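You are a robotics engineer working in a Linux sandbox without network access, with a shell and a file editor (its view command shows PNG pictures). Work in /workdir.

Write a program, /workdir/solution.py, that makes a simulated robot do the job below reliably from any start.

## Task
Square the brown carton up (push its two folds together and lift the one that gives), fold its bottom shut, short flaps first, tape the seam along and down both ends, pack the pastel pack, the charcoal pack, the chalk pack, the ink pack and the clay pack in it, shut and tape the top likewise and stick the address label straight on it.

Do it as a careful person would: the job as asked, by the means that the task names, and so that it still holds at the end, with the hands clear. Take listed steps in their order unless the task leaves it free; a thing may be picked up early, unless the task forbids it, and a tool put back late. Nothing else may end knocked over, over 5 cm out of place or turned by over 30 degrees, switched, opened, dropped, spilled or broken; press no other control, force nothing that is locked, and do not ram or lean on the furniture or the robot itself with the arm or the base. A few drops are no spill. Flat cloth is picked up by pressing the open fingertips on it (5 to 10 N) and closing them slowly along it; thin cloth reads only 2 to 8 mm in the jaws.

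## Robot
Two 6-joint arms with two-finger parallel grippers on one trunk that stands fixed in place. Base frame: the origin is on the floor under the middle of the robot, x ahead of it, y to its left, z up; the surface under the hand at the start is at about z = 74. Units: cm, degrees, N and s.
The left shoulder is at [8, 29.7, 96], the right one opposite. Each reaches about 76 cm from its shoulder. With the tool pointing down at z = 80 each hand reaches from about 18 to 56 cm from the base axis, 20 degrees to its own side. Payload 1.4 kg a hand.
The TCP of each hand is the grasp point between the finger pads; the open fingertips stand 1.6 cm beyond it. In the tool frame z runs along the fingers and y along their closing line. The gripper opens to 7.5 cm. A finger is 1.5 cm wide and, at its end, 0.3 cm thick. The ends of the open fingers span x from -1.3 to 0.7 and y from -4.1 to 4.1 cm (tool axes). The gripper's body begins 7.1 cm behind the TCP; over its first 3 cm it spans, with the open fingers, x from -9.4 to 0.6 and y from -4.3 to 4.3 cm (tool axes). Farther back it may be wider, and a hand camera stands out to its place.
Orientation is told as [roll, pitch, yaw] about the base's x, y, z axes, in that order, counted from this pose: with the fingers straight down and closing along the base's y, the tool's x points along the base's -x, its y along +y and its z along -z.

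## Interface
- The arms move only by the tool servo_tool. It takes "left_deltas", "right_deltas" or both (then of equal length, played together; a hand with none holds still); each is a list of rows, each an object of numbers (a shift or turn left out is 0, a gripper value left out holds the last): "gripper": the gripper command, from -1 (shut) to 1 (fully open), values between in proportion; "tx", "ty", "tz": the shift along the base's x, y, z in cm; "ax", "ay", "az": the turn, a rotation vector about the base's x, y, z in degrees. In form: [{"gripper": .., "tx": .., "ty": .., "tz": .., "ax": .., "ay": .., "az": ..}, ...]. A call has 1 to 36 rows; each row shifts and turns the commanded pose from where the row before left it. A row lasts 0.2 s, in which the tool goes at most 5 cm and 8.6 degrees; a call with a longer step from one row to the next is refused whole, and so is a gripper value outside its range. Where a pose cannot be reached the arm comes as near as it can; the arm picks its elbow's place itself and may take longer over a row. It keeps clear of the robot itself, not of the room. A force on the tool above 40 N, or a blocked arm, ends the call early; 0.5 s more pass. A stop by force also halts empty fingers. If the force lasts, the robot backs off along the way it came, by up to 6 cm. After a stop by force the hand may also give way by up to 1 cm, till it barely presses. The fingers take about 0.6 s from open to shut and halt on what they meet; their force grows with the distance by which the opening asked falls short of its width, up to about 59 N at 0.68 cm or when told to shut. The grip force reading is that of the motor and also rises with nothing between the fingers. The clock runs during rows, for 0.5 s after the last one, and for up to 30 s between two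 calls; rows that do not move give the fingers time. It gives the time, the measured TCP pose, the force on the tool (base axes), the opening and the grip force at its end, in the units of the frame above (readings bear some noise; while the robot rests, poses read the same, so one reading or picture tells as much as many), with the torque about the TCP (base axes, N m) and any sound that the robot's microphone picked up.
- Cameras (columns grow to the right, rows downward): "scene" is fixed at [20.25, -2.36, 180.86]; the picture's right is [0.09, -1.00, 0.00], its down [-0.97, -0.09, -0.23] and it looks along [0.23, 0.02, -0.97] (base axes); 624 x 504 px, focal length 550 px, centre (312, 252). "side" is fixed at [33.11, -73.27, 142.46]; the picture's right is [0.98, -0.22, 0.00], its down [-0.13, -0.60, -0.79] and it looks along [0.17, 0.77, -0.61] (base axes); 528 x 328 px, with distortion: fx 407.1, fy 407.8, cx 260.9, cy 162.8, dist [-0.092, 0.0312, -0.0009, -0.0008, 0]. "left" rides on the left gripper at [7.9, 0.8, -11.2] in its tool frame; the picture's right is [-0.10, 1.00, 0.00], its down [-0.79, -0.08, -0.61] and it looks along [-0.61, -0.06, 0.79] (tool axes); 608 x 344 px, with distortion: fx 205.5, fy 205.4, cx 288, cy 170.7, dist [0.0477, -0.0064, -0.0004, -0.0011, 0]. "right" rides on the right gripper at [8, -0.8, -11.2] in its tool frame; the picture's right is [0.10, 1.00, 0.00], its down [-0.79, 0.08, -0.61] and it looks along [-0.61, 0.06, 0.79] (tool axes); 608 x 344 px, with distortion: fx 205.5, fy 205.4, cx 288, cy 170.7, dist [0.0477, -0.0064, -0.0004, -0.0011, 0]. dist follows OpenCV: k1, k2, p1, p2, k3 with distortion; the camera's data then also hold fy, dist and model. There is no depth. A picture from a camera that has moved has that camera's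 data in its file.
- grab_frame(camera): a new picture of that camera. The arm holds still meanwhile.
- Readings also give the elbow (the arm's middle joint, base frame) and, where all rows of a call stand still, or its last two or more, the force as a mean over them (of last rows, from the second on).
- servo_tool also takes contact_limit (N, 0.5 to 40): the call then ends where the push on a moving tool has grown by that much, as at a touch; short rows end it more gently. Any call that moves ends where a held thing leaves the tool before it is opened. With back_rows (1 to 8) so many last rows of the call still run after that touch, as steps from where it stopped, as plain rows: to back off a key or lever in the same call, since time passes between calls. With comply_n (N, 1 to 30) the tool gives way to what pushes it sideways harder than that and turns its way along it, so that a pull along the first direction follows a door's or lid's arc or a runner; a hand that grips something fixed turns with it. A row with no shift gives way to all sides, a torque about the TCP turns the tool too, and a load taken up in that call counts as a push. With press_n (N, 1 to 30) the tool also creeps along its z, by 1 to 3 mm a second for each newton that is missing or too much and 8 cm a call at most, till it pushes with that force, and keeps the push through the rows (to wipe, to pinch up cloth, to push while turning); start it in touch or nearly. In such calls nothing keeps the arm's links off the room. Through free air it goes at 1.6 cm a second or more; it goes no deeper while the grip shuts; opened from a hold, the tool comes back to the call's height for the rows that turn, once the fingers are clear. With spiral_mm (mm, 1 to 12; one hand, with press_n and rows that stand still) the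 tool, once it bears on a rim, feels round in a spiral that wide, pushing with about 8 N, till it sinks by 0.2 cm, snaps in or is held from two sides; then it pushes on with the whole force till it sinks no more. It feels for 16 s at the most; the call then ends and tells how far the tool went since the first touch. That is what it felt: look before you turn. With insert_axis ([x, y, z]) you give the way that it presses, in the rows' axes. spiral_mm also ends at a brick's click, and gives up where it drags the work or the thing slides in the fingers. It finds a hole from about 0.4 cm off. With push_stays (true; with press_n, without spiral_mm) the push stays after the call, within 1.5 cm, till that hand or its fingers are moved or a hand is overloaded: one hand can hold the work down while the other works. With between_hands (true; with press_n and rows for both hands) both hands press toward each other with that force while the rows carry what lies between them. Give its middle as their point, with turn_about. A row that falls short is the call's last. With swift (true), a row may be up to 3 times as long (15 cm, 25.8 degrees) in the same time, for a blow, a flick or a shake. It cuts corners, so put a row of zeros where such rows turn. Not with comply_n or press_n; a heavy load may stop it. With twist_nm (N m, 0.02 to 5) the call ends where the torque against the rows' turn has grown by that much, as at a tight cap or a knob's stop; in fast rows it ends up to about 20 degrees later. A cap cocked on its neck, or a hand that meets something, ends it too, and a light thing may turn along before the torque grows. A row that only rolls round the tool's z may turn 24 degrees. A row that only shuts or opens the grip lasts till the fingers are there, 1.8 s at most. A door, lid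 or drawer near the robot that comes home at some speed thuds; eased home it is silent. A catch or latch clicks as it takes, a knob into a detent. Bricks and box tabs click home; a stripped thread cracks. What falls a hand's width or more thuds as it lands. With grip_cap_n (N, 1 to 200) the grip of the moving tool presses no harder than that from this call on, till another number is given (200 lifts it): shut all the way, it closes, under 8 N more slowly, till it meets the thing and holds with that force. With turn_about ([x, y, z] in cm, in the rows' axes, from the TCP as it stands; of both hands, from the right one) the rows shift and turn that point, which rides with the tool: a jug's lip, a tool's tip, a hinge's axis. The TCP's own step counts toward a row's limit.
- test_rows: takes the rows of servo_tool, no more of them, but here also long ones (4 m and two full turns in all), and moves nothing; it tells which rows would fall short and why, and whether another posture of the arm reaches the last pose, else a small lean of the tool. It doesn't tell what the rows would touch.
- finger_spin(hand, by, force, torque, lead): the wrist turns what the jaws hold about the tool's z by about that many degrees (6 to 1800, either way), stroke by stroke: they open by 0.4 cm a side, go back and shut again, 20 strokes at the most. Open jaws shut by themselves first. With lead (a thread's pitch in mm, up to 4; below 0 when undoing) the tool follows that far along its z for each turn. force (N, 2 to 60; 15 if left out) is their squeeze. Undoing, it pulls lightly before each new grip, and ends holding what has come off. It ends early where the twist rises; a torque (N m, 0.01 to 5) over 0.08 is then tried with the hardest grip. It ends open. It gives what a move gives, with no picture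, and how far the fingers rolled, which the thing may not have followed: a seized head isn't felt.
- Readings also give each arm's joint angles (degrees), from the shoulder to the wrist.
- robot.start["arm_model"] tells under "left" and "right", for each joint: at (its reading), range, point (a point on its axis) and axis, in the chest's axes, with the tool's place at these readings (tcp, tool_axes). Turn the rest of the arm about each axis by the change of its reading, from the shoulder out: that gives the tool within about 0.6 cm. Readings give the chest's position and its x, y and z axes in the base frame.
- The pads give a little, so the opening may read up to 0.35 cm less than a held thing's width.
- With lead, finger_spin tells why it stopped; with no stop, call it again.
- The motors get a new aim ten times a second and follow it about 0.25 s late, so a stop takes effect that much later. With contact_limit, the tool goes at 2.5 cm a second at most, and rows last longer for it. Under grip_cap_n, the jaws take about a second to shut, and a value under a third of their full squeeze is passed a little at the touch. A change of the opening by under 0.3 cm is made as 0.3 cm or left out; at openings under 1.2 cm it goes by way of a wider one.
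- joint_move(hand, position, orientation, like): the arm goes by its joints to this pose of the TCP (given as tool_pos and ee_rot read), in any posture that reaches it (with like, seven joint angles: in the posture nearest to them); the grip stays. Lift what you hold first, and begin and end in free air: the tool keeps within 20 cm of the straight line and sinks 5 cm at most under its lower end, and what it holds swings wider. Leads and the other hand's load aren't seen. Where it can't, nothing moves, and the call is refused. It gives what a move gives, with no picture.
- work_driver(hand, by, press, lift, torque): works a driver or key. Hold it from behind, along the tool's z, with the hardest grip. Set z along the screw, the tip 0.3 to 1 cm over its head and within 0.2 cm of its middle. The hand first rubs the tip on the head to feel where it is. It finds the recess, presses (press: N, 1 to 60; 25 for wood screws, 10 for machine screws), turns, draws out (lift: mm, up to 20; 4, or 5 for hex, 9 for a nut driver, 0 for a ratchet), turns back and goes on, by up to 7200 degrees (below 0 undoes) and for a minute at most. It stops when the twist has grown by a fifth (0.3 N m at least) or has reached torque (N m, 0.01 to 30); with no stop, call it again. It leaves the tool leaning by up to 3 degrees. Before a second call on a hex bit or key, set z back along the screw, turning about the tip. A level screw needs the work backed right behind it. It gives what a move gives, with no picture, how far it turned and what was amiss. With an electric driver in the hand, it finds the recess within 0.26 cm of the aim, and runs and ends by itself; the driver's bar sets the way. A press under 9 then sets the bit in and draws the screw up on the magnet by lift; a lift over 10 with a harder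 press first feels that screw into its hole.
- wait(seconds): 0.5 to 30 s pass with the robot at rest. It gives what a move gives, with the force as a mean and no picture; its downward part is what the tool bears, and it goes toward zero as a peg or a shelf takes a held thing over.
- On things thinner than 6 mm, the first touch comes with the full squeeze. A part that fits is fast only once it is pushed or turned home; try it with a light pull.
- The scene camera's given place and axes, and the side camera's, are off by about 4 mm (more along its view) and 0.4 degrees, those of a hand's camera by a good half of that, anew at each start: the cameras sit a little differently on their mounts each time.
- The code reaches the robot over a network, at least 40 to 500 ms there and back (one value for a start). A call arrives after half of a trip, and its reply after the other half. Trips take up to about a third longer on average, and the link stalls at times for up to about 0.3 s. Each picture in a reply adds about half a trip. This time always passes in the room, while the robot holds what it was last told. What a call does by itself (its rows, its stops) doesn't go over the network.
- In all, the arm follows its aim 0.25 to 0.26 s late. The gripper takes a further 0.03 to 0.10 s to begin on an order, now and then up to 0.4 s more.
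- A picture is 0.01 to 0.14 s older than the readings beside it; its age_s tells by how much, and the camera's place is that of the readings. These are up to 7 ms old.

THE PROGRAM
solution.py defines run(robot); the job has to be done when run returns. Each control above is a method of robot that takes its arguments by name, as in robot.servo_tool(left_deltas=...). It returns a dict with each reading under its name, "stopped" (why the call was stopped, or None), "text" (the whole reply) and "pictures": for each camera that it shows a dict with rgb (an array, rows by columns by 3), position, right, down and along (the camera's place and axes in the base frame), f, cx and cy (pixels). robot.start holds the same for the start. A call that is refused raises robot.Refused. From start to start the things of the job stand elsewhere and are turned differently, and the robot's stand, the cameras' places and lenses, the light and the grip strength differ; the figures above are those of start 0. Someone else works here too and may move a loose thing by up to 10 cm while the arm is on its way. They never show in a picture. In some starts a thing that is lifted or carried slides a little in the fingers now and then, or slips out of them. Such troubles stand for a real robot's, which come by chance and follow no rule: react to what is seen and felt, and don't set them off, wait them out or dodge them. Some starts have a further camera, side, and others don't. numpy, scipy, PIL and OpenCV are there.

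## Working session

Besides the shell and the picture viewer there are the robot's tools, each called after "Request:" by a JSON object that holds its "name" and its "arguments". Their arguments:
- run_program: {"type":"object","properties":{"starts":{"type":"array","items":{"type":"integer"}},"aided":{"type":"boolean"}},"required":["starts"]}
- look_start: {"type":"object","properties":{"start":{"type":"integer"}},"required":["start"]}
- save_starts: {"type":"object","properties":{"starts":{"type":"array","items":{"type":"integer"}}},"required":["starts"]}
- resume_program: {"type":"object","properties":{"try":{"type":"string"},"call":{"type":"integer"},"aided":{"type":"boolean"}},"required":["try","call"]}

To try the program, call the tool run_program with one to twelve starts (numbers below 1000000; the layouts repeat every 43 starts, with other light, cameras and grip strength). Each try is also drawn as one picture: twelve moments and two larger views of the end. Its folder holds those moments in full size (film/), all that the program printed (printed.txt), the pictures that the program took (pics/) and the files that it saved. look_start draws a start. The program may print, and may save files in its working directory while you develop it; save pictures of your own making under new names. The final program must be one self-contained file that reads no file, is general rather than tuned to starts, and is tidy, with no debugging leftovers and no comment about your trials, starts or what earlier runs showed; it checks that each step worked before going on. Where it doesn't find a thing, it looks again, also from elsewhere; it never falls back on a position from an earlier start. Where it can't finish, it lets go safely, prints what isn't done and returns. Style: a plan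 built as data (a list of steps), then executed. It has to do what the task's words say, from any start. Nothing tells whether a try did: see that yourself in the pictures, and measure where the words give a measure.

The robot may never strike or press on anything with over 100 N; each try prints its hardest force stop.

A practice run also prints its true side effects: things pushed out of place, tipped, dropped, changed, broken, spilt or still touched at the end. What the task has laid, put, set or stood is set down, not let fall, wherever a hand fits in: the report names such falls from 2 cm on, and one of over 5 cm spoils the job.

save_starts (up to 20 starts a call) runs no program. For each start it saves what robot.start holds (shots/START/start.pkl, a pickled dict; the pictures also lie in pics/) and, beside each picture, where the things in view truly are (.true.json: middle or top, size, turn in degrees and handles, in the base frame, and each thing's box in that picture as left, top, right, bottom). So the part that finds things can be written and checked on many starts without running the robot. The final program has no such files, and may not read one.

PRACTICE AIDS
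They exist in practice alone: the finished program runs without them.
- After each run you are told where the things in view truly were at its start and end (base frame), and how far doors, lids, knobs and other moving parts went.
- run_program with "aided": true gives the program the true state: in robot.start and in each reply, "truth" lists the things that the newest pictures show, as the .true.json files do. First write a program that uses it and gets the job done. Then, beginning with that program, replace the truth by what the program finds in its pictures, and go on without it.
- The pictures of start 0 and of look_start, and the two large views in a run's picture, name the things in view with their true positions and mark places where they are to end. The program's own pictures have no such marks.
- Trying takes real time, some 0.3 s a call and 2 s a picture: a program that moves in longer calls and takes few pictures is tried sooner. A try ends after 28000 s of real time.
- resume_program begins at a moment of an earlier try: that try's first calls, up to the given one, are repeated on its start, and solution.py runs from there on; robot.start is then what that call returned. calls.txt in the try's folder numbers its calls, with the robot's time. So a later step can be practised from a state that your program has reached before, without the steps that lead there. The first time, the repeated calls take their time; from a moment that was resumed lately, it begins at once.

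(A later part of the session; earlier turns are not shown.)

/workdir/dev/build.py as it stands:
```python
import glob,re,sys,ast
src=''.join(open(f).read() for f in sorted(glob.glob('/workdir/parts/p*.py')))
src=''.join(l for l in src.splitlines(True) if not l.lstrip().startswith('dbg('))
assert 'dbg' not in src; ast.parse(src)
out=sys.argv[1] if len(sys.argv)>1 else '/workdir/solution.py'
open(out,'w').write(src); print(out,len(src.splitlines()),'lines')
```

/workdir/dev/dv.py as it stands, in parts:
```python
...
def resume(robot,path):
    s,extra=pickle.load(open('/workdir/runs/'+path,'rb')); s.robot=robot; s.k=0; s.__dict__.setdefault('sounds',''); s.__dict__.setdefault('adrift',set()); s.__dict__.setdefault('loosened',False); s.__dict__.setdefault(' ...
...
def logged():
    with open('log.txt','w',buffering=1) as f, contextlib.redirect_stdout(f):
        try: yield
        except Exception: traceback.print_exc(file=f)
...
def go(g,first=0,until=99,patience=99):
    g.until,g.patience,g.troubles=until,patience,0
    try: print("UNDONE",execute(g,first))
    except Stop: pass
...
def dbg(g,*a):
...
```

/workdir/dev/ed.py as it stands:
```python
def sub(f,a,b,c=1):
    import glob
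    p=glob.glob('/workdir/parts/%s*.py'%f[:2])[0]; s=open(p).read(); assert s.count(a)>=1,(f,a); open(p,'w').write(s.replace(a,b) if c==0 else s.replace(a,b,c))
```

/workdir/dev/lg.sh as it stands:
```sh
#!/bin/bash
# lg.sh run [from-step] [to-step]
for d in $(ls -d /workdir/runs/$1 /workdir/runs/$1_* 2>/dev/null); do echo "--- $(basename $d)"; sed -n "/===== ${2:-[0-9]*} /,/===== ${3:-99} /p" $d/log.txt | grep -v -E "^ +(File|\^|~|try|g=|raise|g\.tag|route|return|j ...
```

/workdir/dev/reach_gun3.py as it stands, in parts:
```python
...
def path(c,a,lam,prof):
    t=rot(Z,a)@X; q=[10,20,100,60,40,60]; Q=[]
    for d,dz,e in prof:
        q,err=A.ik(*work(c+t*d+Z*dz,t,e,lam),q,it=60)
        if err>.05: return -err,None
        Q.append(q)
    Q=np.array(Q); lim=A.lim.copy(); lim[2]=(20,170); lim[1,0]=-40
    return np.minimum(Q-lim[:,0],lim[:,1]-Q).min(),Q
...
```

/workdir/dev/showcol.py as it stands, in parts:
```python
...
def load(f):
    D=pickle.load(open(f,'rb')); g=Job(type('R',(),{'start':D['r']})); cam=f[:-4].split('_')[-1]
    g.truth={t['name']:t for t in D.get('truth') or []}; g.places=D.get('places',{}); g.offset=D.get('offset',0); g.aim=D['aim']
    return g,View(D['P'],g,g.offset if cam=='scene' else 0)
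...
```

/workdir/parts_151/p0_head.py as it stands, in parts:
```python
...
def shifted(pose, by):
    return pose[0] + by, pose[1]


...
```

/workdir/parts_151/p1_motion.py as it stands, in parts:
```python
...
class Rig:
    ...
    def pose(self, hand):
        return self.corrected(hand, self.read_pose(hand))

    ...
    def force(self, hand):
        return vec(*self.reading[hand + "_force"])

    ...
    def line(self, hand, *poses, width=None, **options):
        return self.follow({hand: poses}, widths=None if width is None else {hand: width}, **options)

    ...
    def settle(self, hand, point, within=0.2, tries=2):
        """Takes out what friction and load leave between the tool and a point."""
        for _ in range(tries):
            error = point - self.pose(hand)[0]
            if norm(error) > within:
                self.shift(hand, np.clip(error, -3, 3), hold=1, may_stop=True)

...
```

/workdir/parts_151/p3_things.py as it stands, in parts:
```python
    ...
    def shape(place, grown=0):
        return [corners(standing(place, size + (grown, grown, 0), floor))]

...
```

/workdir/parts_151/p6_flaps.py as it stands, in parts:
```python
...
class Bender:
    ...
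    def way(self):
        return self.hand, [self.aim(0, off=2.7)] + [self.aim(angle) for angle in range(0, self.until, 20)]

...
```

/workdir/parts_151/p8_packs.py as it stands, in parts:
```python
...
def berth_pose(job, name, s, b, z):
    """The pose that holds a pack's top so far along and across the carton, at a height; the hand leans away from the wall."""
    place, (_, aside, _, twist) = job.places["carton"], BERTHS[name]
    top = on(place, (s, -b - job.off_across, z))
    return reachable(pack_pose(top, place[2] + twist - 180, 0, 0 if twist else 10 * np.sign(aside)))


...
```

View /workdir/runs/152_start136/film.png

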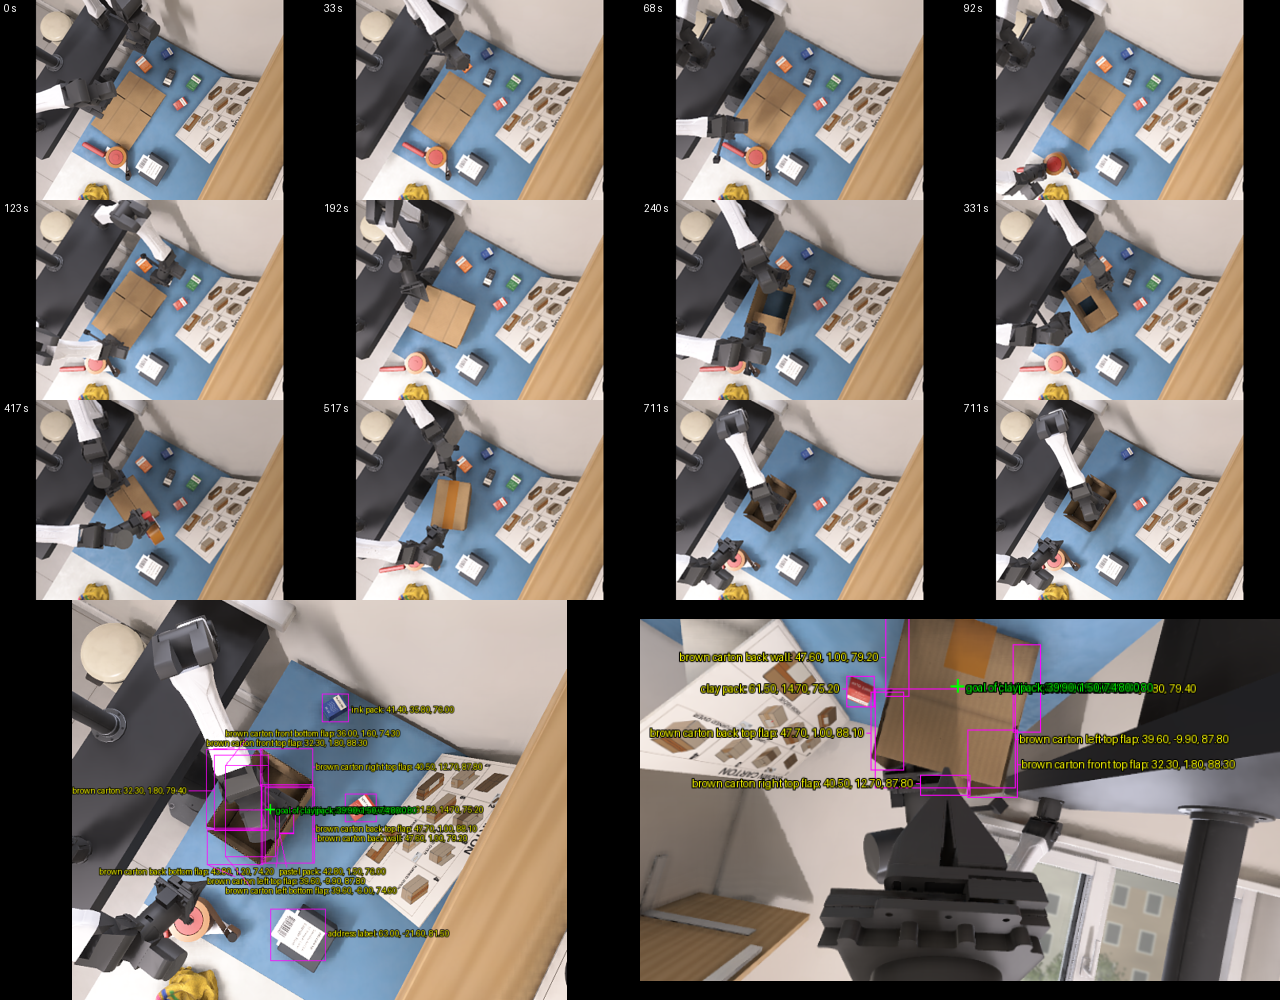

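```bash
cd /workdir; cat dev/crop.py; python3 - <<'E'
import cv2, numpy as np
a=cv2.imread('runs/152_start136/pics/462_scene.png')[150:370,140:360]; a=cv2.resize(a,None,fx=3,fy=3,interpolation=cv2.INTER_CUBIC)
b=cv2.imread('runs/152_start136/pics/463_left.png'); b=cv2.resize(b,None,fx=1.3,fy=1.3)
o=np.zeros((660,660+b.shape[1],3),np.uint8); o[:,:660]=a; o[:b.shape[0],660:]=b; cv2.imwrite('v/m.png',o)
E
bash dev/lg.sh 139_start50 16 20 | cut -c1-190 | grep -v "seek\|steer" | head -60; cat runs/152_start136/pics/463_left.json
```

```text
import sys,cv2,numpy as np
out,cols,scale,x0,y0,x1,y1=sys.argv[1],int(sys.argv[2]),float(sys.argv[3]),*map(int,sys.argv[4:8])
ims=[]
for f in sys.argv[8:]:
    im=cv2.imread(f)[y0:y1,x0:x1]; im=cv2.resize(im,None,fx=scale,fy=scale,interpolation=cv2.INTER_CUBIC)
    cv2.putText(im,'/'.join(f.split('/')[-2:])[:-4],(3,12),0,0.4,(0,255,255),1); ims.append(im)
while len(ims)%cols: ims.append(0*ims[0])
cv2.imwrite(out,np.vstack([np.hstack(ims[i:i+cols]) for i in range(0,len(ims),cols)]))
--- 139_start50
===== 16 pack the charcoal pack
[463 t742] grasp [0, 0, 0] 
[472 t753] seized charcoal 3.9 -0.3 | s 24.7 b 5.7 z [74.0, 76.2] yaw 8 tilt 0
[476 t761] carton from the hand [[0.3 -0.4], [2.7 0.2]] 
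[481 t767] entry charcoal [0.2 0.1 -0. ] | s 2.2 b -0.7 z [83.6, 87.1] yaw 0 tilt 7
[484 t771] lowered charcoal [0.8 -0. 2.2] [-1. -0.1 1.8] | s 1.6 b -1.6 z [77.5, 80.3] yaw 1 tilt 9
[488 t774] stowed charcoal 2.7 [1.3 -2. 15.8] | s 1.3 b -1.3 z [77.1, 79.8] yaw 0 tilt 6
[493 t780] entry charcoal [0. -0.5 0. ] | s 1.4 b -1.2 z [83.0, 86.4] yaw -1 tilt 7
[496 t784] lowered charcoal [0.7 -0.7 1.6] [0.3 0.1 0.7] | s 0.1 b -2.3 z [77.0, 79.9] yaw -2 tilt 9
[500 t787] stowed charcoal 1.6 [0. -0.4 6.1] | s -0.5 b -2.2 z [75.8, 78.9] yaw 0 tilt 7
[505 t793] entry charcoal [0.2 0.2 -0. ] | s 1.5 b 0.5 z [83.6, 87.2] yaw -3 tilt 8
[508 t797] lowered charcoal [0.8 -0.2 1.9] [-4.9 3.8 1.1] | s 0.6 b -0.4 z [77.2, 79.9] yaw -4 tilt 8
[512 t800] stowed charcoal 2.8 [-1.8 1.2 12.6] | s 0.6 b -0.4 z [77.1, 79.8] yaw -4 tilt 6
[517 t806] entry charcoal [-0.1 -0.4 0. ] | s 1.6 b -2.3 z [83.1, 86.3] yaw -4 tilt 6
[520 t810] lowered charcoal [0.8 -0.5 1.5] [-0.3 0.3 1.2] | s 0.3 b -3.4 z [77.0, 79.8] yaw -3 tilt 9
[524 t813] stowed charcoal 0.9 [1.4 0.2 2.2] | s -1.0 b -2.4 z [75.2, 78.3] yaw -4 tilt 6
[532 t824] berth charcoal [-1. -2.6] | s -1.1 b -2.4 z [74.7, 76.9] yaw -2 tilt 0
===== 17 pack the chalk pack
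[538 t838] grasp [180, 0, 10] 
[547 t849] seized chalk 5.5 0.2 | s 28.0 b 22.0 z [74.0, 76.8] yaw -8 tilt 0
[555 t864] entry chalk [-1.1 0.9 -0. ] | s -0.4 b -0.2 z [83.1, 87.0] yaw 89 tilt 9
[558 t867] lowered chalk [2.8 0. 4.8] [0.5 -1.7 15.9] | s -0.2 b -0.2 z [81.2, 86.2] yaw 87 tilt 14
 !! [559] stopped in row 3 (left hand): the arm was blocked; the commanded pose is now the measured one
[559] l t869.5 p[37.1 -0.5 81.1] e[1.7 -1.6 0.2] r[-3. -11. 1.] m20 F[-1. 0.3 2. ] w5.23
[559] r t869.5 p[11.3 -46.9 99.2] e[0.3 0.1 0.2] r[0. -0. 0.] m9 F[0.7 0.9 -0.3] w0.0
TROUBLE [559] Failed pack:262 > stow:235 > lower_pack:207 > settle:295 > shift:284 > line:281 > follow:278 > play:238
Could not pack the chalk pack: the move was stopped: stopped in row 3 (left hand): the arm was blocked; the commanded pose is now the measured one
 !! [562] ['left hand out of reach, approached as far as the arm can: row 16 (row 16: joint 4 at its end (1 is at the shoulder); short by 1.7 cm and 5
[563 t879] rejoin left [1. 0.1 3.1] [-4.4 -1.9 4.6] 
===== 17 pack the chalk pack
[574 t902] grasp [180, 0, 10] 
[583 t913] seized chalk 5.4 -0.0 | s 27.6 b 22.2 z [74.0, 77.1] yaw -7 tilt 3
[591 t928] entry chalk [-0.7 0.5 -0. ] | s -0.2 b -0.7 z [84.1, 87.8] yaw -90 tilt 6
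[594 t931] lowered chalk [3.1 -0. 4.9] [0.1 0.3 15.8] | s -0.1 b 0.0 z [82.3, 87.1] yaw 89 tilt 13
[598 t934] stowed chalk 0.7 [2.4 0.3 19.8] | s -1.2 b -3.2 z [77.2, 81.7] yaw 89 tilt 10
[606 t944] berth chalk [-1.2 -3.4] | s -1.1 b -3.4 z [76.9, 79.9] yaw 89 tilt 2
===== 18 pack the ink pack
[610 t954] grasp [0, 15, 0] 
[616 t961] seized ink 4.2 0.1 | s 35.5 b 2.9 z [74.0, 78.0] yaw -34 tilt 0
[620 t970] carton from the hand [[1.7 -4.9], [-22.6 0.5]] 
[624 t976] entry ink [0.1 -0.2 -0. ] | s 2.1 b 3.1 z [81.1, 86.2] yaw -1 tilt 12
[627 t979] lowered ink [-0.4 -0.3 0.4] [-3.6 4.1 -0.9] | s 0.3 b 4.0 z [77.1, 82.2] yaw -1 tilt 12
[631 t982] stowed ink 1.4 [-6.7 4.6 3.2] | s 0.4 b 4.2 z [77.1, 81.7] yaw -1 tilt 9
[639 t992] berth ink [0.3 3.8] | s 0.5 b 4.0 z [77.1, 81.1] yaw 1 tilt 0
===== 19 pack the clay pack
[648 t1011] drag clay [59.9 13.6 63.4] [-4.4 8.4 0. ] 30.0 [-11. -28.6 -41. ] 
[652 t1015] dragged clay [57.4 14. 76.7] | [57.6 17.4 75.2] yaw 48 tilt 0
[658 t1027] drag clay [56.3 16.6 46.5] [-2.8 5.4 0. ] 30.0 [-23.1 -19.4 19.7] 
[663 t1032] dragged clay [54.3 20.9 79.2] | [55.1 21.6 75.2] yaw 49 tilt 0
[668 t1040] grasp [0, -10, -5] 
[677 t1051] seized clay 4.5 -0.6 | s 20.3 b 11.5 z [74.0, 76.4] yaw -46 tilt 0
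[685 t1063] entry clay [-0. -0.1 -0. ] | s -0.1 b -0.7 z [83.3, 87.4] yaw -87 tilt 14
[688 t1065] lowered clay [1.9 -0.4 3.2] [-4.2 4.3 5.9] | s -0.4 b 0.2 z [82.9, 87.1] yaw -86 tilt 16
[692 t1069] stowed clay -0.3 [4. 0.3 11.9] | s -0.3 b -2.0 z [79.7, 83.3] yaw -87 tilt 9
[700 t1079] berth clay [-0.3 -2.2] | s -0.3 b -2.0 z [79.7, 82.3] yaw -86 tilt 2
===== 20 fold the top's right short flap
{"position": [30.18, 4.45, 93.35], "right": [0.2127, 0.9735, 0.0835], "down": [0.635, -0.2026, 0.7454], "along": [0.7427, -0.1056, -0.6613], "f": 205.5, "cx": 288.0, "cy": 170.7, "fy": 205.4, "dist": [0.0477, -0.0064, -0.0004, -0.0011, 0], "model": "radial", "age_s": 0.024}
```

View /workdir/v/m.png

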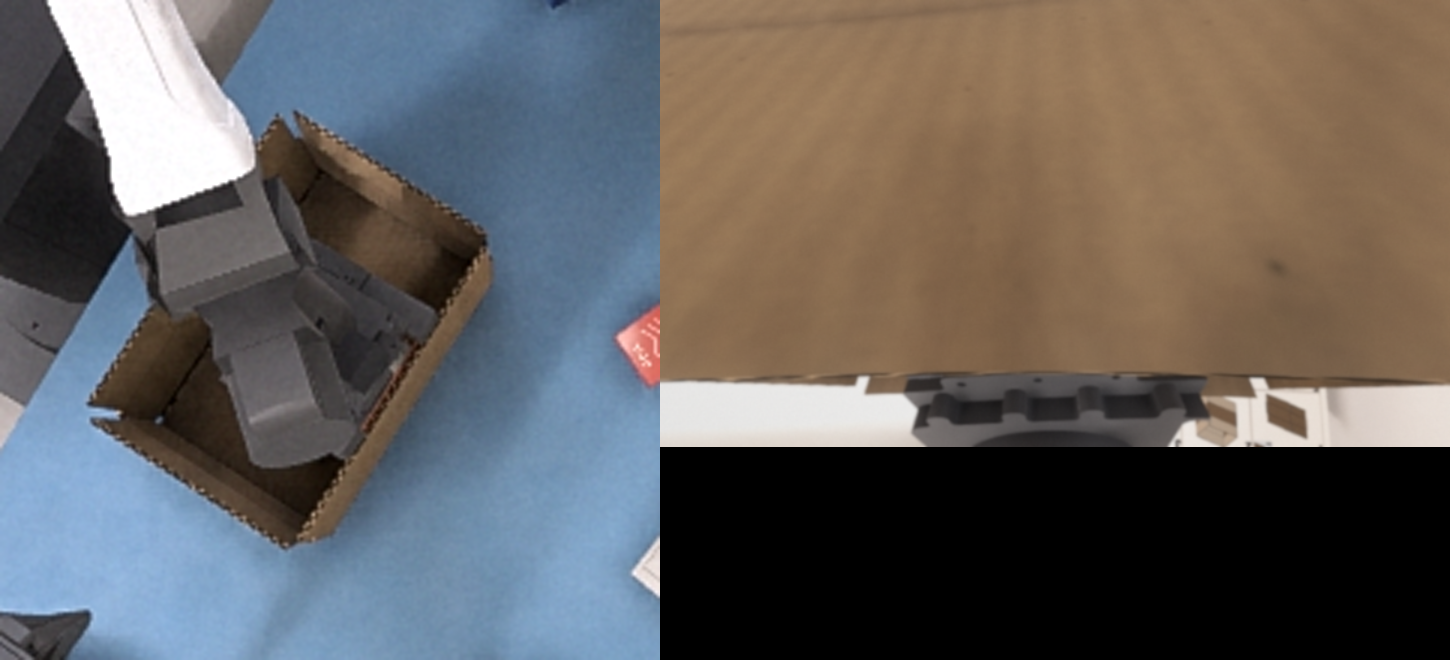

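```bash
cd /workdir/dev; cat > e.py <<'E'
from ed import sub
sub('p8','''    """Lowers a pack through points (along, across, height), and lets go of it if it gets down to within the leeway."""
    start, *way = [berth_pose(job, name, *point) for point in way]
    job.line("left", start, speed=2, hold=1)
''','''    """Lowers a pack through points (along, across, height), and lets go of it if it gets down to within the leeway.

    A hand that is held up, as on a flap's edge, goes back: pressed on, it could come off with a blow.
    """
    start, *way = [berth_pose(job, name, *point) for point in way]
    job.line("left", shifted(start, 2 * Z), start, speed=2, hold=1)
''')
sub('p8','''    job.line("left", *[shifted(pose, lag) for pose in way], speed=1.2, spin=5, hold=1)
    dbg(job, "lowered", name, job.pose("left")[0] - way[-1][0], job.force("left"), "pack")
    job.settle("left", way[-1][0], 0.3, 1)
''','''    for leg in (way[:-1], way[-1:]):
        job.line("left", *[shifted(pose, lag) for pose in leg], speed=1.2, spin=5, hold=1)
        above = job.pose("left")[0][2] - leg[-1][0][2]
        dbg(job, "lowered", name, job.pose("left")[0] - leg[-1][0], job.force("left"), "pack")
        if above > 2.3:
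            job.line("left", *way[-2::-1], start, shifted(start, 2 * Z), speed=2)
            return
    job.settle("left", way[-1][0] + max(0, above - 1.4) * Z, 0.3, 1)
''')
sub('p8','''shifted(start, Z / 2), speed=2)''','''start, shifted(start, 2 * Z), speed=2)''')
sub('p8','''        way = np.array([(0, entry + offset / 2, 86.5), (0, aside, 85.2), (0, aside, low)])
''','''        way = np.array([(0, entry + offset / 2, 86.5), (0, aside, 85.2), (0, aside, max(83, low)), (0, aside, low)])
''')
sub('p8','''    for nudge, leeway in ((0, 1.7), (0.9, 1.4), (-0.9, 1.2), (1.8, 1.2)):
''','''    for nudge, leeway in zip((0, 1.2, 2, 2.6) if twist else (0, 0.9, -0.9, 1.8), (1.7, 1.4, 1.2, 1.2)):
''')
E
python3 e.py; grep -n "CHECKPOINT" ../runs/139_start50/log.txt | sed -n 14,22p; grep -h "entry c[hl]a[ly]" ../runs/14[0-9]_*/log.txt ../runs/150_*/log.txt ../runs/13[5-9]_*/log.txt | grep "|" | sed 's/.*entry \(\w*\).* b \(\S*\) z \(.*\) yaw.*/\1 \2 \3/' | sort -k2 -n | tr '\n' ';'; grep -n "PACKS = " -A3 ../parts/p*.py; grep -n "def __init__" -A14 ../parts/p4*.py; cat swing.py
```

```text
224:CHECKPOINT 13 call 396 t 615.1
231:CHECKPOINT 14 call 415 t 649.0
248:CHECKPOINT 15 call 455 t 722.9
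273:CHECKPOINT 16 call 532 t 824.0
306:CHECKPOINT 17 call 606 t 944.9
320:CHECKPOINT 18 call 639 t 992.0
345:CHECKPOINT 19 call 700 t 1079.3
361:CHECKPOINT 20 call 724 t 1122.4
375:CHECKPOINT 21 call 746 t 1159.0
clay -3.3 [83.8, 87.1];chalk -3.2 [82.0, 87.8];clay -3.2 [82.1, 86.3];clay -3.0 [83.2, 87.3];clay -2.9 [82.6, 85.2];clay -2.9 [83.9, 86.9];clay -2.9 [84.2, 86.9];clay -2.8 [84.7, 87.2];chalk -2.7 [82.3, 85.7];chalk -2.7 [82.8, 87.5];clay -2.7 [82.8, 86.2];clay -2.7 [84.1, 87.1];clay -2.7 [84.3, 87.1];chalk -2.6 [82.4, 86.1];clay -2.6 [83.7, 86.3];chalk -2.5 [83.6, 86.4];chalk -2.5 [83.7, 87.2];clay -2.5 [83.6, 87.1];chalk -2.4 [82.4, 87.7];chalk -2.4 [83.3, 86.2];clay -2.4 [82.9, 86.2];clay -2.4 [83.6, 87.8];clay -2.4 [84.6, 87.5];clay -2.3 [82.9, 87.1];clay -2.3 [83.8, 86.8];chalk -2.2 [80.9, 86.7];chalk -2.2 [82.9, 87.2];chalk -2.2 [84.4, 87.4];clay -2.2 [83.4, 86.1];clay -2.2 [83.4, 86.9];chalk -2.1 [83.0, 87.2];chalk -2.0 [82.9, 86.9];chalk -2.0 [83.3, 86.4];chalk -1.9 [82.2, 85.2];clay -1.9 [83.9, 86.5];chalk -1.8 [82.3, 87.7];chalk -1.8 [83.0, 86.4];chalk -1.7 [82.8, 86.9];chalk -1.7 [83.4, 86.3];chalk -1.7 [84.3, 87.4];chalk -1.4 [83.2, 86.4];chalk -0.7 [84.1, 87.8];clay -0.7 [83.3, 87.4];chalk -0.2 [83.1, 87.0];../parts/p3_things.py:5:PACKS = {"pastel": ("orange", vec(8.5, 5.6, 2.4)), "charcoal": ("dark", vec(10, 4, 2.2)),
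../parts/p3_things.py-6-         "chalk": ("green", vec(8.2, 5.2, 2.8)), "ink": ("blue", vec(6.2, 4.2, 4)), "clay": ("red", vec(7, 4.5, 2.4))}
../parts/p3_things.py-7-LABEL, LABEL_Z = vec(11.4, 7.6, 0), 81.5
../parts/p3_things.py-8-GUN_Z, ROLL, ROLLER, GUN_WEIGHT_AT = 76.9, vec(13, 2.6, 0), vec(23.5, -3.5, 0), vec(11, 1, 0)
32:    def __init__(self, robot):
33-        super().__init__(robot)
34-        self.front, self.work, self.pack_taken_at, self.loosened, self.places = None, None, None, False, {}
35-        self.crease, self.flaps, self.anchors, self.grasp, self.skew = BOTTOM_UP, dict.fromkeys(FLAPS, 0), set(), None, 0
36-        self.failures, self.off_across, self.lost, self.facing = 0, 0, set(), "up"
37-        self.solids["wall"] = block((50, 47, 110), (90, 5, 60))
38-        self.solids["things"] = block((60, 0, TABLE), (45, 70, 8))
39-
40-    def picture(self, camera):
41-        return self.call("grab_frame", camera=camera)["pictures"][camera]
42-
43-    def view(self, camera="scene"):
44-        picture = self.picture(camera)
45-        return View(picture, self, compose(self.pose(camera), undo(self.read_pose(camera))) if camera in SIDE else UNMOVED)
46-
--
158:    def __init__(self, hand, pose, view):
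159-        self.hand, self.view, self.q = hand, view, inverse(hand, *pose)[0]
160-        self.mount = compose(undo(pose), (view.origin, view.axes))
161-        mat, hidden = (view.colours == COLOURS.index("mat")).astype(np.uint8), view.colours == HIDDEN
162-        mat = cv2.morphologyEx(cv2.morphologyEx(mat, cv2.MORPH_OPEN, np.ones((3, 3))), cv2.MORPH_CLOSE, np.ones((3, 3)))
163-        hidden[[0, -1]] = hidden[:, [0, -1]] = True
164-        mat = mat[tuple(distance_transform_edt(hidden, return_indices=True)[1])] > 0
165-        self.inside = cv2.GaussianBlur(np.where(mat, distance_transform_edt(mat) - 0.5, 0.5 - distance_transform_edt(~mat)), (0, 0), 1)
166-        self.free = distance_transform_edt(~hidden)
167-
168-    def sample(self, image, points, errors):
169-        """A picture's values at points, for an arm with these errors."""
170-        self.view.origin, self.view.axes = compose(truly(self.hand, self.q, errors), self.mount)
171-        return map_coordinates(image, self.view.project(points).T[::-1], order=1, mode="nearest")
172-
import sys,os; sys.path.insert(0,'/workdir/dev')
import dv
from dv import *
def run(robot):
    n=int(os.path.basename(os.getcwd()).split('start')[1])
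    D={115:('ink',-1.3)}.get(n)
    L={102:(-3,85),103:(3,85),112:(3,85),105:(-3,85),101:(0,87.5)}.get(n)
    low=dv.lower_pack; cs=dv.clear_swing; pose=Clamp.pose; turn0=dv.turn_over; te=dv.taped_end; st=dv.steer; up=SWINGS['up']
    def lower(job,name,way,leeway):
        way=way.copy()
        if D and name==D[0]: way[-2:,0]+=D[1]
        low(job,name,way,leeway)
    def clear(job,end):
        job.peek=('pack',)
        try: cs(job,end)
        finally: job.peek=()
    def restore():
        Clamp.pose=pose; dv.PIVOT_Z=82.6; SWINGS['up']=up; dv.steer=st
    def steer2(job,*a):
        st(job,*a)
        Clamp.pose=lambda s,*a,**k: shifted(pose(s,*a,**k),L[0]*X); dv.PIVOT_Z=L[1]; SWINGS['up']=(L[1],10,0,5)
    def taped(job):
        restore(); return te(job)
    def over(job):
        job.peek=('truth',) if n!=106 or job.failures else ()
        if L and not job.failures: dv.steer=steer2
        try: turn0(job)
        finally: restore(); job.peek=()
    dv.lower_pack=lower; dv.clear_swing=clear; dv.taped_end=taped
    PLAN[15]=(PLAN[15][0],over)
    with logged():
        g=DRig(robot); go(g,0,22 if D else 20 if n==121 else 16 if n in(106,103) else 15,patience=5)
```

```bash
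cd /workdir/dev; export OMP_NUM_THREADS=1; cat > held.py <<'E'
import sys; sys.path.insert(0,'/workdir/dev')
from dv import *
def run(robot):
    with logged():
        g,_=resume(robot,'139_start50/ck_16.pkl')
        g.__dict__.setdefault('lost',set()); g.__dict__.setdefault('facing','up'); g.peek=('pack',)
        go(g,18,20,patience=3)
E
python3 - <<'E'
import dv,pickle
s,_=pickle.load(open('/workdir/runs/139_start50/ck_16.pkl','rb')); t,_=pickle.load(open('/workdir/runs/150_start121/ck_17.pkl','rb'))
print(set(t.__dict__)-set(s.__dict__), t.facing, t.lost, s.off_across, set(t.places)^set(s.places))
E
cp held.py ../solution.py
```

```text
{'facing', 'peek', 'lost'} down set() -0.42443367696292833 set()
```

Request:
{"name": "resume_program", "arguments": {"try": "139_start50", "call": 532, "aided": true}}

```text
start 50: the program ran to its end; ended at 1103 s after 183 calls; force stops 0; side effects: none; picture: runs/153_start50/film.png
truly, at the start (base frame, cm): brown carton middle [39.1, 5.5, 74.2], turned -94.0 degrees; pastel pack middle [32.9, 24.0, 75.2], turned 72.0 degrees; brown carton inside top [34.6, 5.8, 81.8], turned -94.0 degrees; charcoal pack middle [49.1, 24.5, 75.1], turned -175.0 degrees; chalk pack middle [62.3, 28.7, 75.4], turned -6.0 degrees; ink pack middle [41.4, 35.9, 76.0], turned -29.0 degrees; clay pack middle [61.5, 14.8, 75.2], turned -25.0 degrees; address label middle [63.0, -21.6, 81.5], turned -92.0 degrees; brown carton back bottom flap middle [29.1, -8.8, 75.1], turned to 0.0 degrees (shut 90.0, open 0.0); brown carton right bottom flap middle [29.2, -12.3, 74.4], turned to -0.0 degrees (shut 90.0, open 0.0); brown carton left bottom flap middle [30.9, 9.6, 74.8], turned to 0.0 degrees (shut 90.0, open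 0.0); brown carton back wall middle [38.0, -9.5, 75.1], turned to 178.0 degrees (shut 90.0, open 0.0); brown carton front bottom flap middle [30.2, 6.1, 74.2], turned to 0.0 degrees (shut 90.0, open 0.0); brown carton left wall middle [39.4, 9.0, 74.8], turned to 2.0 degrees (shut 90.0, open 0.0); brown carton right wall middle [37.7, -13.0, 74.4], turned to 2.0 degrees (shut 90.0, open 0.0); brown carton left top flap middle [47.8, 8.3, 74.8], turned to 0.0 degrees (shut 90.0, open 0.0)
truly, at the end (base frame, cm): brown carton middle [37.6, -0.9, 79.2], turned 96.0 degrees; pastel pack middle [48.3, 0.8, 75.9], turned 8.0 degrees; brown carton inside top [45.2, -0.1, 74.8], turned 96.0 degrees; charcoal pack middle [42.8, -1.2, 75.8], turned -176.0 degrees; chalk pack middle [42.0, 0.1, 78.4], turned 96.0 degrees; ink pack middle [49.2, 0.4, 79.1], turned -177.0 degrees; clay pack middle [42.8, -0.1, 81.0], turned -84.0 degrees; address label middle [63.0, -21.6, 81.5], turned -92.0 degrees; brown carton right top flap middle [44.0, 11.3, 87.7], turned to -1.4 degrees (shut 90.0, open 0.0); brown carton right wall middle [44.1, 11.2, 79.2], turned to 88.9 degrees (shut 90.0, open 0.0); brown carton front top flap middle [37.6, -0.9, 88.1], turned to -0.5 degrees (shut 90.0, open 0.0); brown carton right bottom flap middle [44.5, 7.4, 74.6], turned to 89.8 degrees (shut 90.0, open 0.0); brown carton back top flap middle [53.0, 1.0, 88.1], turned to -1.5 degrees (shut 90.0, open 0.0); red tape gun middle [36.7, -36.7, 76.9], turned 41.0 degrees; brown carton front bottom flap middle [41.4, -0.5, 74.2], turned to 90.2 degrees (shut 90.0, open 0.0); brown carton back wall middle [52.9, 1.0, 79.2], turned to 91.1 degrees (shut 90.0, open 0.0)
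truly, parts that move: brown carton back bottom flap turns from 90 (shut) to 0 (open) degrees: 0 at the start, -1.8 to 90.8 on the way, 90.2 at the end; brown carton right bottom flap turns from 90 (shut) to 0 (open) degrees: -0 at the start, -1.8 to 166.9 on the way, 89.8 at the end; brown carton left bottom flap turns from 90 (shut) to 0 (open) degrees: 0 at the start, 0 to 165.8 on the way, 89.8 at the end; brown carton back wall turns from 90 (shut) to 0 (open) degrees: 178 at the start, 45 to 178 on the way, 91.1 at the end; brown carton front bottom flap turns from 90 (shut) to 0 (open) degrees: 0 at the start, -14.5 to 90.7 on the way, 90.2 at the end; brown carton left wall turns from 90 (shut) to 0 (open) degrees: 2 at the start, 2 to 135 on the way, 88.9 at the end; brown carton right wall turns from 90 (shut) to 0 (open) degrees: 2 at the start, 2 to 104.4 on the way, 88.9 at the end; brown carton left top flap turns from 90 (shut) to 0 (open) degrees: 0 at the start, -1.3 to 1.5 on the way, -1.3 at the end
```

```bash
cd /workdir; python3 dev/build.py; python3 dev/lint.py solution.py; grep -v "seek\|steer\|route" runs/153_start50/log.txt | cut -c1-170
```

```text
/workdir/solution.py 2662 lines
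unused def run
unused attr back 29
longest line 140 over 140: 0
===== 18 pack the chalk pack
[538 t837] grasp [180, 0, 10] 
[547 t848] seized chalk 5.3 0.1 | s 28.0 b 20.8 z [74.0, 77.1] yaw -5 tilt 4
[555 t861] entry chalk [-1.4  1.3 -0. ] | s -0.7 b -0.2 z [84.0, 88.0] yaw 89 tilt 8
[558 t863] lowered chalk [-1.1  1.3  0.8] [ 1.1 -1.2  0.7] | s 1.3 b -3.3 z [81.0, 84.2] yaw -90 tilt 3
[561 t865] lowered chalk [-0.9  1.2  1.2] [0.4 0.3 0.1] | s 1.2 b -3.3 z [79.4, 82.6] yaw -90 tilt 3
[565 t869] stowed chalk 0.6 [-1.8  3.7  5.4] | s 0.4 b -2.8 z [77.5, 81.0] yaw -90 tilt 4
[573 t879] berth chalk [ 0.3 -2.9] | s 0.3 b -2.9 z [76.8, 80.0] yaw -90 tilt 2
CHECKPOINT 18 call 573 t 879.2
===== 19 pack the ink pack
[577 t886] grasp [0, 15, 0] 
[583 t894] seized ink 4.2 0.1 | s 35.7 b 0.9 z [74.0, 78.0] yaw -31 tilt 0
[587 t903] carton from the hand [[ 0.6 -4.8], [-17.8   3.7]] 
[592 t909] entry ink [-0.4 -0.3 -0. ] | s 2.4 b 3.4 z [81.3, 86.3] yaw -4 tilt 11
[595 t912] lowered ink [-0.7 -0.4  0.9] [-2.6  1.8 -0.1] | s -0.0 b 3.8 z [77.8, 82.6] yaw -4 tilt 9
[598 t914] lowered ink [-0.6 -0.4  0.9] [-2.6  1.3 -0.1] | s -0.0 b 3.8 z [77.8, 82.6] yaw -4 tilt 9
[602 t917] stowed ink 1.2 [ 0.7 -2.6  7.4] | s -0.2 b 4.3 z [77.1, 81.7] yaw -4 tilt 9
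[610 t927] berth ink [-0.3  3.9] | s -0.1 b 4.0 z [77.1, 81.1] yaw -3 tilt 0
CHECKPOINT 19 call 610 t 927.8
===== 20 pack the clay pack
[621 t952] drag clay [60.6 14.3 64.1] [-9.1  5.7  0. ] 39.0 [-14.  -37.3 -39.4] 
[625 t960] dragged clay [52.5 17.8 79.7] 
TROUBLE [647] Failed pack:276 > seize:150 > reach_for:145
Could not pack the clay pack: the clay pack cannot be reached
[649 t1013] rejoin left [ 0.3 -0.4 -1.2] [0.  0.4 0.1] 
===== 20 pack the clay pack
[660 t1034] drag clay [49.6 18.7 63.1] [-2.1  1.3  0. ] 10.0 [-7.7 -6.5 20.4] 
[662 t1038] dragged clay [49.2 19.3 79.2] 
[667 t1045] drag clay [48.4 19.8 64.2] [-0.9  2.2  0. ] 10.0 [-7.6 -6.6 21.5] 
[669 t1049] dragged clay [48.3 19.6 79.2] 
[672 t1052] grasp [0, -15, 0] 
[681 t1063] seized clay 4.4 -0.4 | s 20.7 b 5.3 z [74.0, 76.4] yaw -32 tilt 0
[689 t1075] entry clay [-0.2 -0.1 -0. ] | s 0.2 b 0.2 z [83.4, 88.2] yaw -89 tilt 20
[692 t1077] lowered clay [1.4 0.3 3.4] [-4.7  3.7  7.7] | s 0.3 b 0.1 z [83.0, 88.0] yaw -89 tilt 22
[697 t1082] entry clay [ 0.1 -0.8  0. ] | s 0.4 b -1.8 z [82.2, 86.8] yaw -89 tilt 18
[700 t1084] lowered clay [ 0.3 -0.4  0.2] [-3.   2.8 -0.9] | s -0.1 b -2.5 z [80.0, 84.3] yaw -89 tilt 16
[703 t1086] lowered clay [ 0.3 -0.4  0.2] [-1.4  1.3 -1.2] | s -0.2 b -2.5 z [80.0, 84.3] yaw -89 tilt 16
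[707 t1089] stowed clay 0.9 [ 1.6 -0.6  3.2] | s -0.2 b -2.6 z [79.6, 83.7] yaw -89 tilt 15
[715 t1099] berth clay [-0.1 -2.6] | s 0.1 b -2.5 z [79.7, 82.4] yaw -90 tilt 3
CHECKPOINT 20 call 715 t 1099.8
```

```bash
cd /workdir; sed -n '/===== 20/,$p' runs/153_start50/log.txt | cut -c1-170 | head -36; sed -n 1,155p parts/p4_job.py
```

```text
===== 20 pack the clay pack
[611 t927] seek carton [45.1  0.4 95.8 90.1] err [-0.2  0.4 -0.2] shear 88 fb90 rb90
[612 t927] seek clay [61.3 15.  63.8] err [-0.2  0.2 -1.2]
[614 t935] seek near clay [59.  12.9 62.9] err [-2.5 -1.9 -2.1]
[616 t942] seek near clay [60.6 14.3 64.1] err [-0.9 -0.5 -0.9]
[618 t946] seek near clay [60.2 13.4 63.3] err [-1.3 -1.4 -1.7]
[621 t952] drag clay [60.6 14.3 64.1] [-9.1  5.7  0. ] 39.0 [-14.  -37.3 -39.4] 
[625 t960] dragged clay [52.5 17.8 79.7] 
[626 t960] seek near clay [51.3 19.1 64. ] err [-0.6 -0.  -0. ]
[628 t964] seek near clay [49.7 18.8 62.8] err [-2.2 -0.3 -1.2]
[630 t967] seek near clay None 
[632 t972] seek clay [51.6 19.2 63.2] err [-0.3  0.1 -0.8]
[635 t980] seek near clay [49.5 18.4 62.4] err [-2.4 -0.7 -1.6]
[637 t984] seek near clay None 
[639 t989] seek clay [51.6 19.2 63.2] err [-0.3  0.1 -0.8]
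[642 t997] seek near clay [49.5 18.5 62.7] err [-2.4 -0.6 -1.3]
[644 t1001] seek near clay None 
[646 t1005] seek clay [51.6 19.2 63.2] err [-0.3  0.1 -0.8]
   route left [646] clearance [4.8 4.8 4.7 4.6 4.3 3.9 3.7 3.5 3.4 2.  1.6]
TROUBLE [647] Failed pack:276 > seize:150 > reach_for:145
Could not pack the clay pack: the clay pack cannot be reached
[649 t1013] rejoin left [ 0.3 -0.4 -1.2] [0.  0.4 0.1] 
===== 20 pack the clay pack
[652 t1018] seek carton [45.1  0.4 95.9 90. ] 
[653 t1018] seek clay [51.6 19.2 63. ] err [-0.3  0.1 -1. ]
[655 t1025] seek near clay [49.6 18.7 63.1] err [-2.3 -0.4 -0.9]
[657 t1029] seek near clay [50.3 19.2 63.1] err [-1.6  0.1 -0.9]
[660 t1034] drag clay [49.6 18.7 63.1] [-2.1  1.3  0. ] 10.0 [-7.7 -6.5 20.4] 
[662 t1038] dragged clay [49.2 19.3 79.2] 
[663 t1038] seek near clay [48.4 19.8 64.2] err [-1.4  0.1  0.2]
[665 t1041] seek near clay [48.5 19.7 63.9] err [-1.3 -0.  -0.1]
[667 t1045] drag clay [48.4 19.8 64.2] [-0.9  2.2  0. ] 10.0 [-7.6 -6.6 21.5] 
[669 t1049] dragged clay [48.3 19.6 79.2] 
[670 t1049] seek near clay [47.6 21.2 63. ] err [-1.2  0.2 -1. ]
[672 t1052] seek near clay [46.6 21.1 62.7] err [-2.2  0.1 -1.3]
[672 t1052] grasp [0, -15, 0] 


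# ---------------------------------------------------------------- looking round

TIP = vec(0, 0, 1.6)
PARKED = {"left": (vec(11, 11, 99), turn(Z, -80) @ DOWN), "right": (vec(11, -47, 99), turn(Z, -80) @ DOWN)}
ASIDE = (vec(30, 28, 97), turn(Z, -40) @ DOWN)
# Joint angles, the same for both arms: high ones to search from, and unlike ones that show how far the joints are off.
LOOKOUTS = np.array([(0, 0, 82, 86, 90, 0), (25, 12, 72, 84, 90, -5), (15, -18, 100, 84, 90, 35)])
POSTURES = np.array([(-7, 41, 75, 75, 38, 0), (8, 17, 103, 34, 62, 67), (43, 24, 84, 55, 72, 89), (55, 25, 92, 68, 117, 41),
                     (20, 7, 117, 46, 91, 37), (34, -4, 134, 25, 113, -20), (29, 12, 112, 65, 95, -75), (21, 31, 77, 61, 91, -35)])
LASTING_ERRORS, PASSING_ERRORS = vec(1.5, 1.5, 1.5, 4, 2.5, 3, 2, 1.2, 0.8), vec(0.25, 0.25, 0.25, 0.6, 0.6, 0.5, 0.1, 0.1, 0.1)


def leaning(towards, lean, roll=0):
    """Tool axes with the fingers leant from straight down towards a heading; unrolled, the camera is underneath."""
    return turn(Z, towards) @ turn(Y, -lean) @ DOWN @ turn(Z, roll)


def margin(hand, *poses):
    return inverse(hand, *stacked(poses))[1].min()


def footprint(place, size, z=TABLE + 1):
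    """Points that cover a thing's outline at a height."""
    return on(place, [(x * size[0], y * size[1], 0) for x in np.linspace(-0.5, 0.5, 5) for y in (-0.5, 0, 0.5)], z)


class Job(Rig):
    """The robot with what it knows of the things."""

    def __init__(self, robot):
        super().__init__(robot)
        self.front, self.work, self.pack_taken_at, self.loosened, self.places = None, None, None, False, {}
        self.crease, self.flaps, self.anchors, self.grasp, self.skew = BOTTOM_UP, dict.fromkeys(FLAPS, 0), set(), None, 0
        self.failures, self.off_across, self.lost, self.facing = 0, 0, set(), "up"
        self.solids["wall"] = block((50, 47, 110), (90, 5, 60))
        self.solids["things"] = block((60, 0, TABLE), (45, 70, 8))

    def picture(self, camera):
        return self.call("grab_frame", camera=camera)["pictures"][camera]

    def view(self, camera="scene"):
        picture = self.picture(camera)
        return View(picture, self, compose(self.pose(camera), undo(self.read_pose(camera))) if camera in SIDE else UNMOVED)

    def views(self, name):
        """Looks at a thing: first as the arms are, then with them out of the way, then from elsewhere."""
        yield self.view()
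        self.park(*[hand for hand in SIDE if not self.held[hand]])
        yield self.view()
        if "side" in self.robot.start["pictures"]:
            yield self.view("side")
        hand = "right" if name in ("gun", "label") else "left"
        for q in LOOKOUTS:
            if not self.held[hand] and self.clearance(hand, q) > 2:
                self.travel(hand, forward(hand, q)[:2], hold=2)
                yield self.view(hand)

    def park(self, *hands):
        for hand in hands:
            if norm(self.aim[hand][0] - PARKED[hand][0]) > 3:
                self.travel(hand, PARKED[hand])

    def room(self, hand, poses, width=0, ignore=()):
        """The least joint margin and the least gap of an arm at these poses."""
        q, margins = inverse(hand, *stacked(poses))
        return margins.min(), self.clearance(hand, q, width, ignore, other=False).min() if margins.min() > 0 else 0

    def gap(self, points, *ignore):
        return min(block_distance(solid, points).min() for name, solid in self.solids.items() if not name.startswith(("table", *ignore)))

    def note(self, name, place):
        """Keeps a thing's place, and its bulk as something to keep clear of."""
        self.places[name] = place
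        self.lost.discard(name)
        if name in PACKS:
            self.solids[name] = standing(place, PACKS[name][1])
        elif name == "flat":
            self.solids["carton"] = standing(place, (37.5, 25, 1.2))
        elif name == "tube":
            self.solids["carton"] = standing(place, (23.5, 25, 15.8))
        elif name == "carton":
            height = self.crease + LID - TABLE + max(FLAP * cos(min(self.flaps.values())), 1.2)
            self.solids["carton"] = standing(place, (22.8, 15.8, height))
        elif name == "label":
            self.solids["feeder"] = standing((*on(place, (2.6, 0, 0))[:2], place[2]), (12, 12, LABEL_Z - TABLE))
        elif name == "gun":
            bulk = {"handle": block(X, (7, 1.2, 1.6)), "nose": block((21, -2, 0), (3.75, 2.75, 2.9)),
                    "plate": block((11, 1, -2.75), (5.5, 2.8, 0.2)),
                    **{f"roll {yaw}": block(ROLL, (4.9, 2.8, 2.7), turn(Z, yaw)) for yaw in (0, 60, 120)}}
            self.solids.update({f"gun {part}": (*compose(gun_pose(place), solid), solid[2]) for part, solid in bulk.items()})

    def forget(self, name):
        self.solids = {key: solid for key, solid in self.solids.items() if not key.startswith(name)}

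    def on_table(self, name, spot):
        """Whether a pack may lie at a spot. The gap between the table and the wall can pass for a dark one."""
        slack = {"wall": 1 if PACKS[name][0] == "dark" else 3.5, "board": 1, "carton": 1}
        return self.front < spot[0] < self.front + 55 and -25 < spot[1] < 55 and all(
            block_distance(self.solids[key], at_height(spot, TABLE + 2)) > -slack[key] for key in slack.keys() & self.solids.keys())

    def doubt(self, name, place):
        """The robot's own parts can pass for the dark pack, so that has to be seen more clearly where it is not expected."""
        expected = name in self.places and around(self.places[name], 13)(place[:2])
        return 0 if expected or PACKS[name][0] != "dark" else max(0.18 - 0.09 * self.failures, 0)

    def seek(self, view, name):
        """Looks for a thing in one picture, and notes it. Tells whether it was seen."""
        if name in PACKS:
            view.blank(*[(centre, rotation, half + 0.8) for key, (centre, rotation, half) in self.solids.items()
                         if key.startswith(("feeder", "gun"))])
            place = find_pack(view, name, partial(self.on_table, name), TABLE, partial(self.doubt, name))
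        elif name == "tube":
            place = find_tube(view, self.places[name])
        elif name == "carton":
            view.blank(*[block(self.spot("right", ball[:3]), [ball[3] + 0.5] * 3) for ball in self.load["right"]])
            place = find_brown(view, lambda values: carton_shape(values, self.crease, self.flaps), self.places[name])
        elif name == "label":
            place = find_label(view, least=0.88 - 0.15 * self.failures)
        elif name == "gun" and (name in self.lost or len(self.places.get(name, ())) > 3):
            place = find_fallen_gun(view)
        else:
            place = {"flat": find_flat, "gun": find_gun}[name](view, self.places.get(name))
        dbg(self, "seek", name, place)
        if place is not None:
            self.note(name, place)
        return place is not None

    def find(self, name):
        if not any(self.seek(view, name) for view in self.views(name)):
            self.lost.add(name)
            raise Failed(f"the {name} is nowhere to be seen")
        return self.places[name]

    def seek_near(self, name):
        """Looks at a pack with the left hand's camera, else from elsewhere. Tells how far it is from where it was."""
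        known, here = self.places[name], self.aim["left"]
        place = find_pack(self.view("left"), name, lambda spot: around(known, 18)(spot) and self.on_table(name, spot))
        dbg(self, "seek near", name, place)
        if place is None:
            self.park("left")
            place = self.find(name)
            self.travel("left", here, hold=1)
        place[2] = known[2] + wrap(place[2] - known[2], 180)
        self.note(name, place)
        return norm((place - known)[:2])

    def moved(self, name, by=1.5):
        """Looks again as the arms are, and tells whether a thing is no longer where it was."""
        known = self.places[name]
        return self.seek(self.view(), name) and max(norm(self.places[name][:2] - known[:2]), abs(self.places[name][2] - known[2]) / 5) > by


class Sighting:
```

```bash
cd /workdir/dev; export OMP_NUM_THREADS=1; timeout 280 python3 mock2.py 3 2>&1 | tail -3; cd ..; python3 dev/build.py; cp -r parts parts_154; grep -c "dbg" solution.py
```

```text
30 press the label down 56 {}
31 put the gun back 22 {}
3 f18 W[41  0] |29 lay_label:mr 0.8 t1019
/workdir/solution.py 2662 lines
0
```

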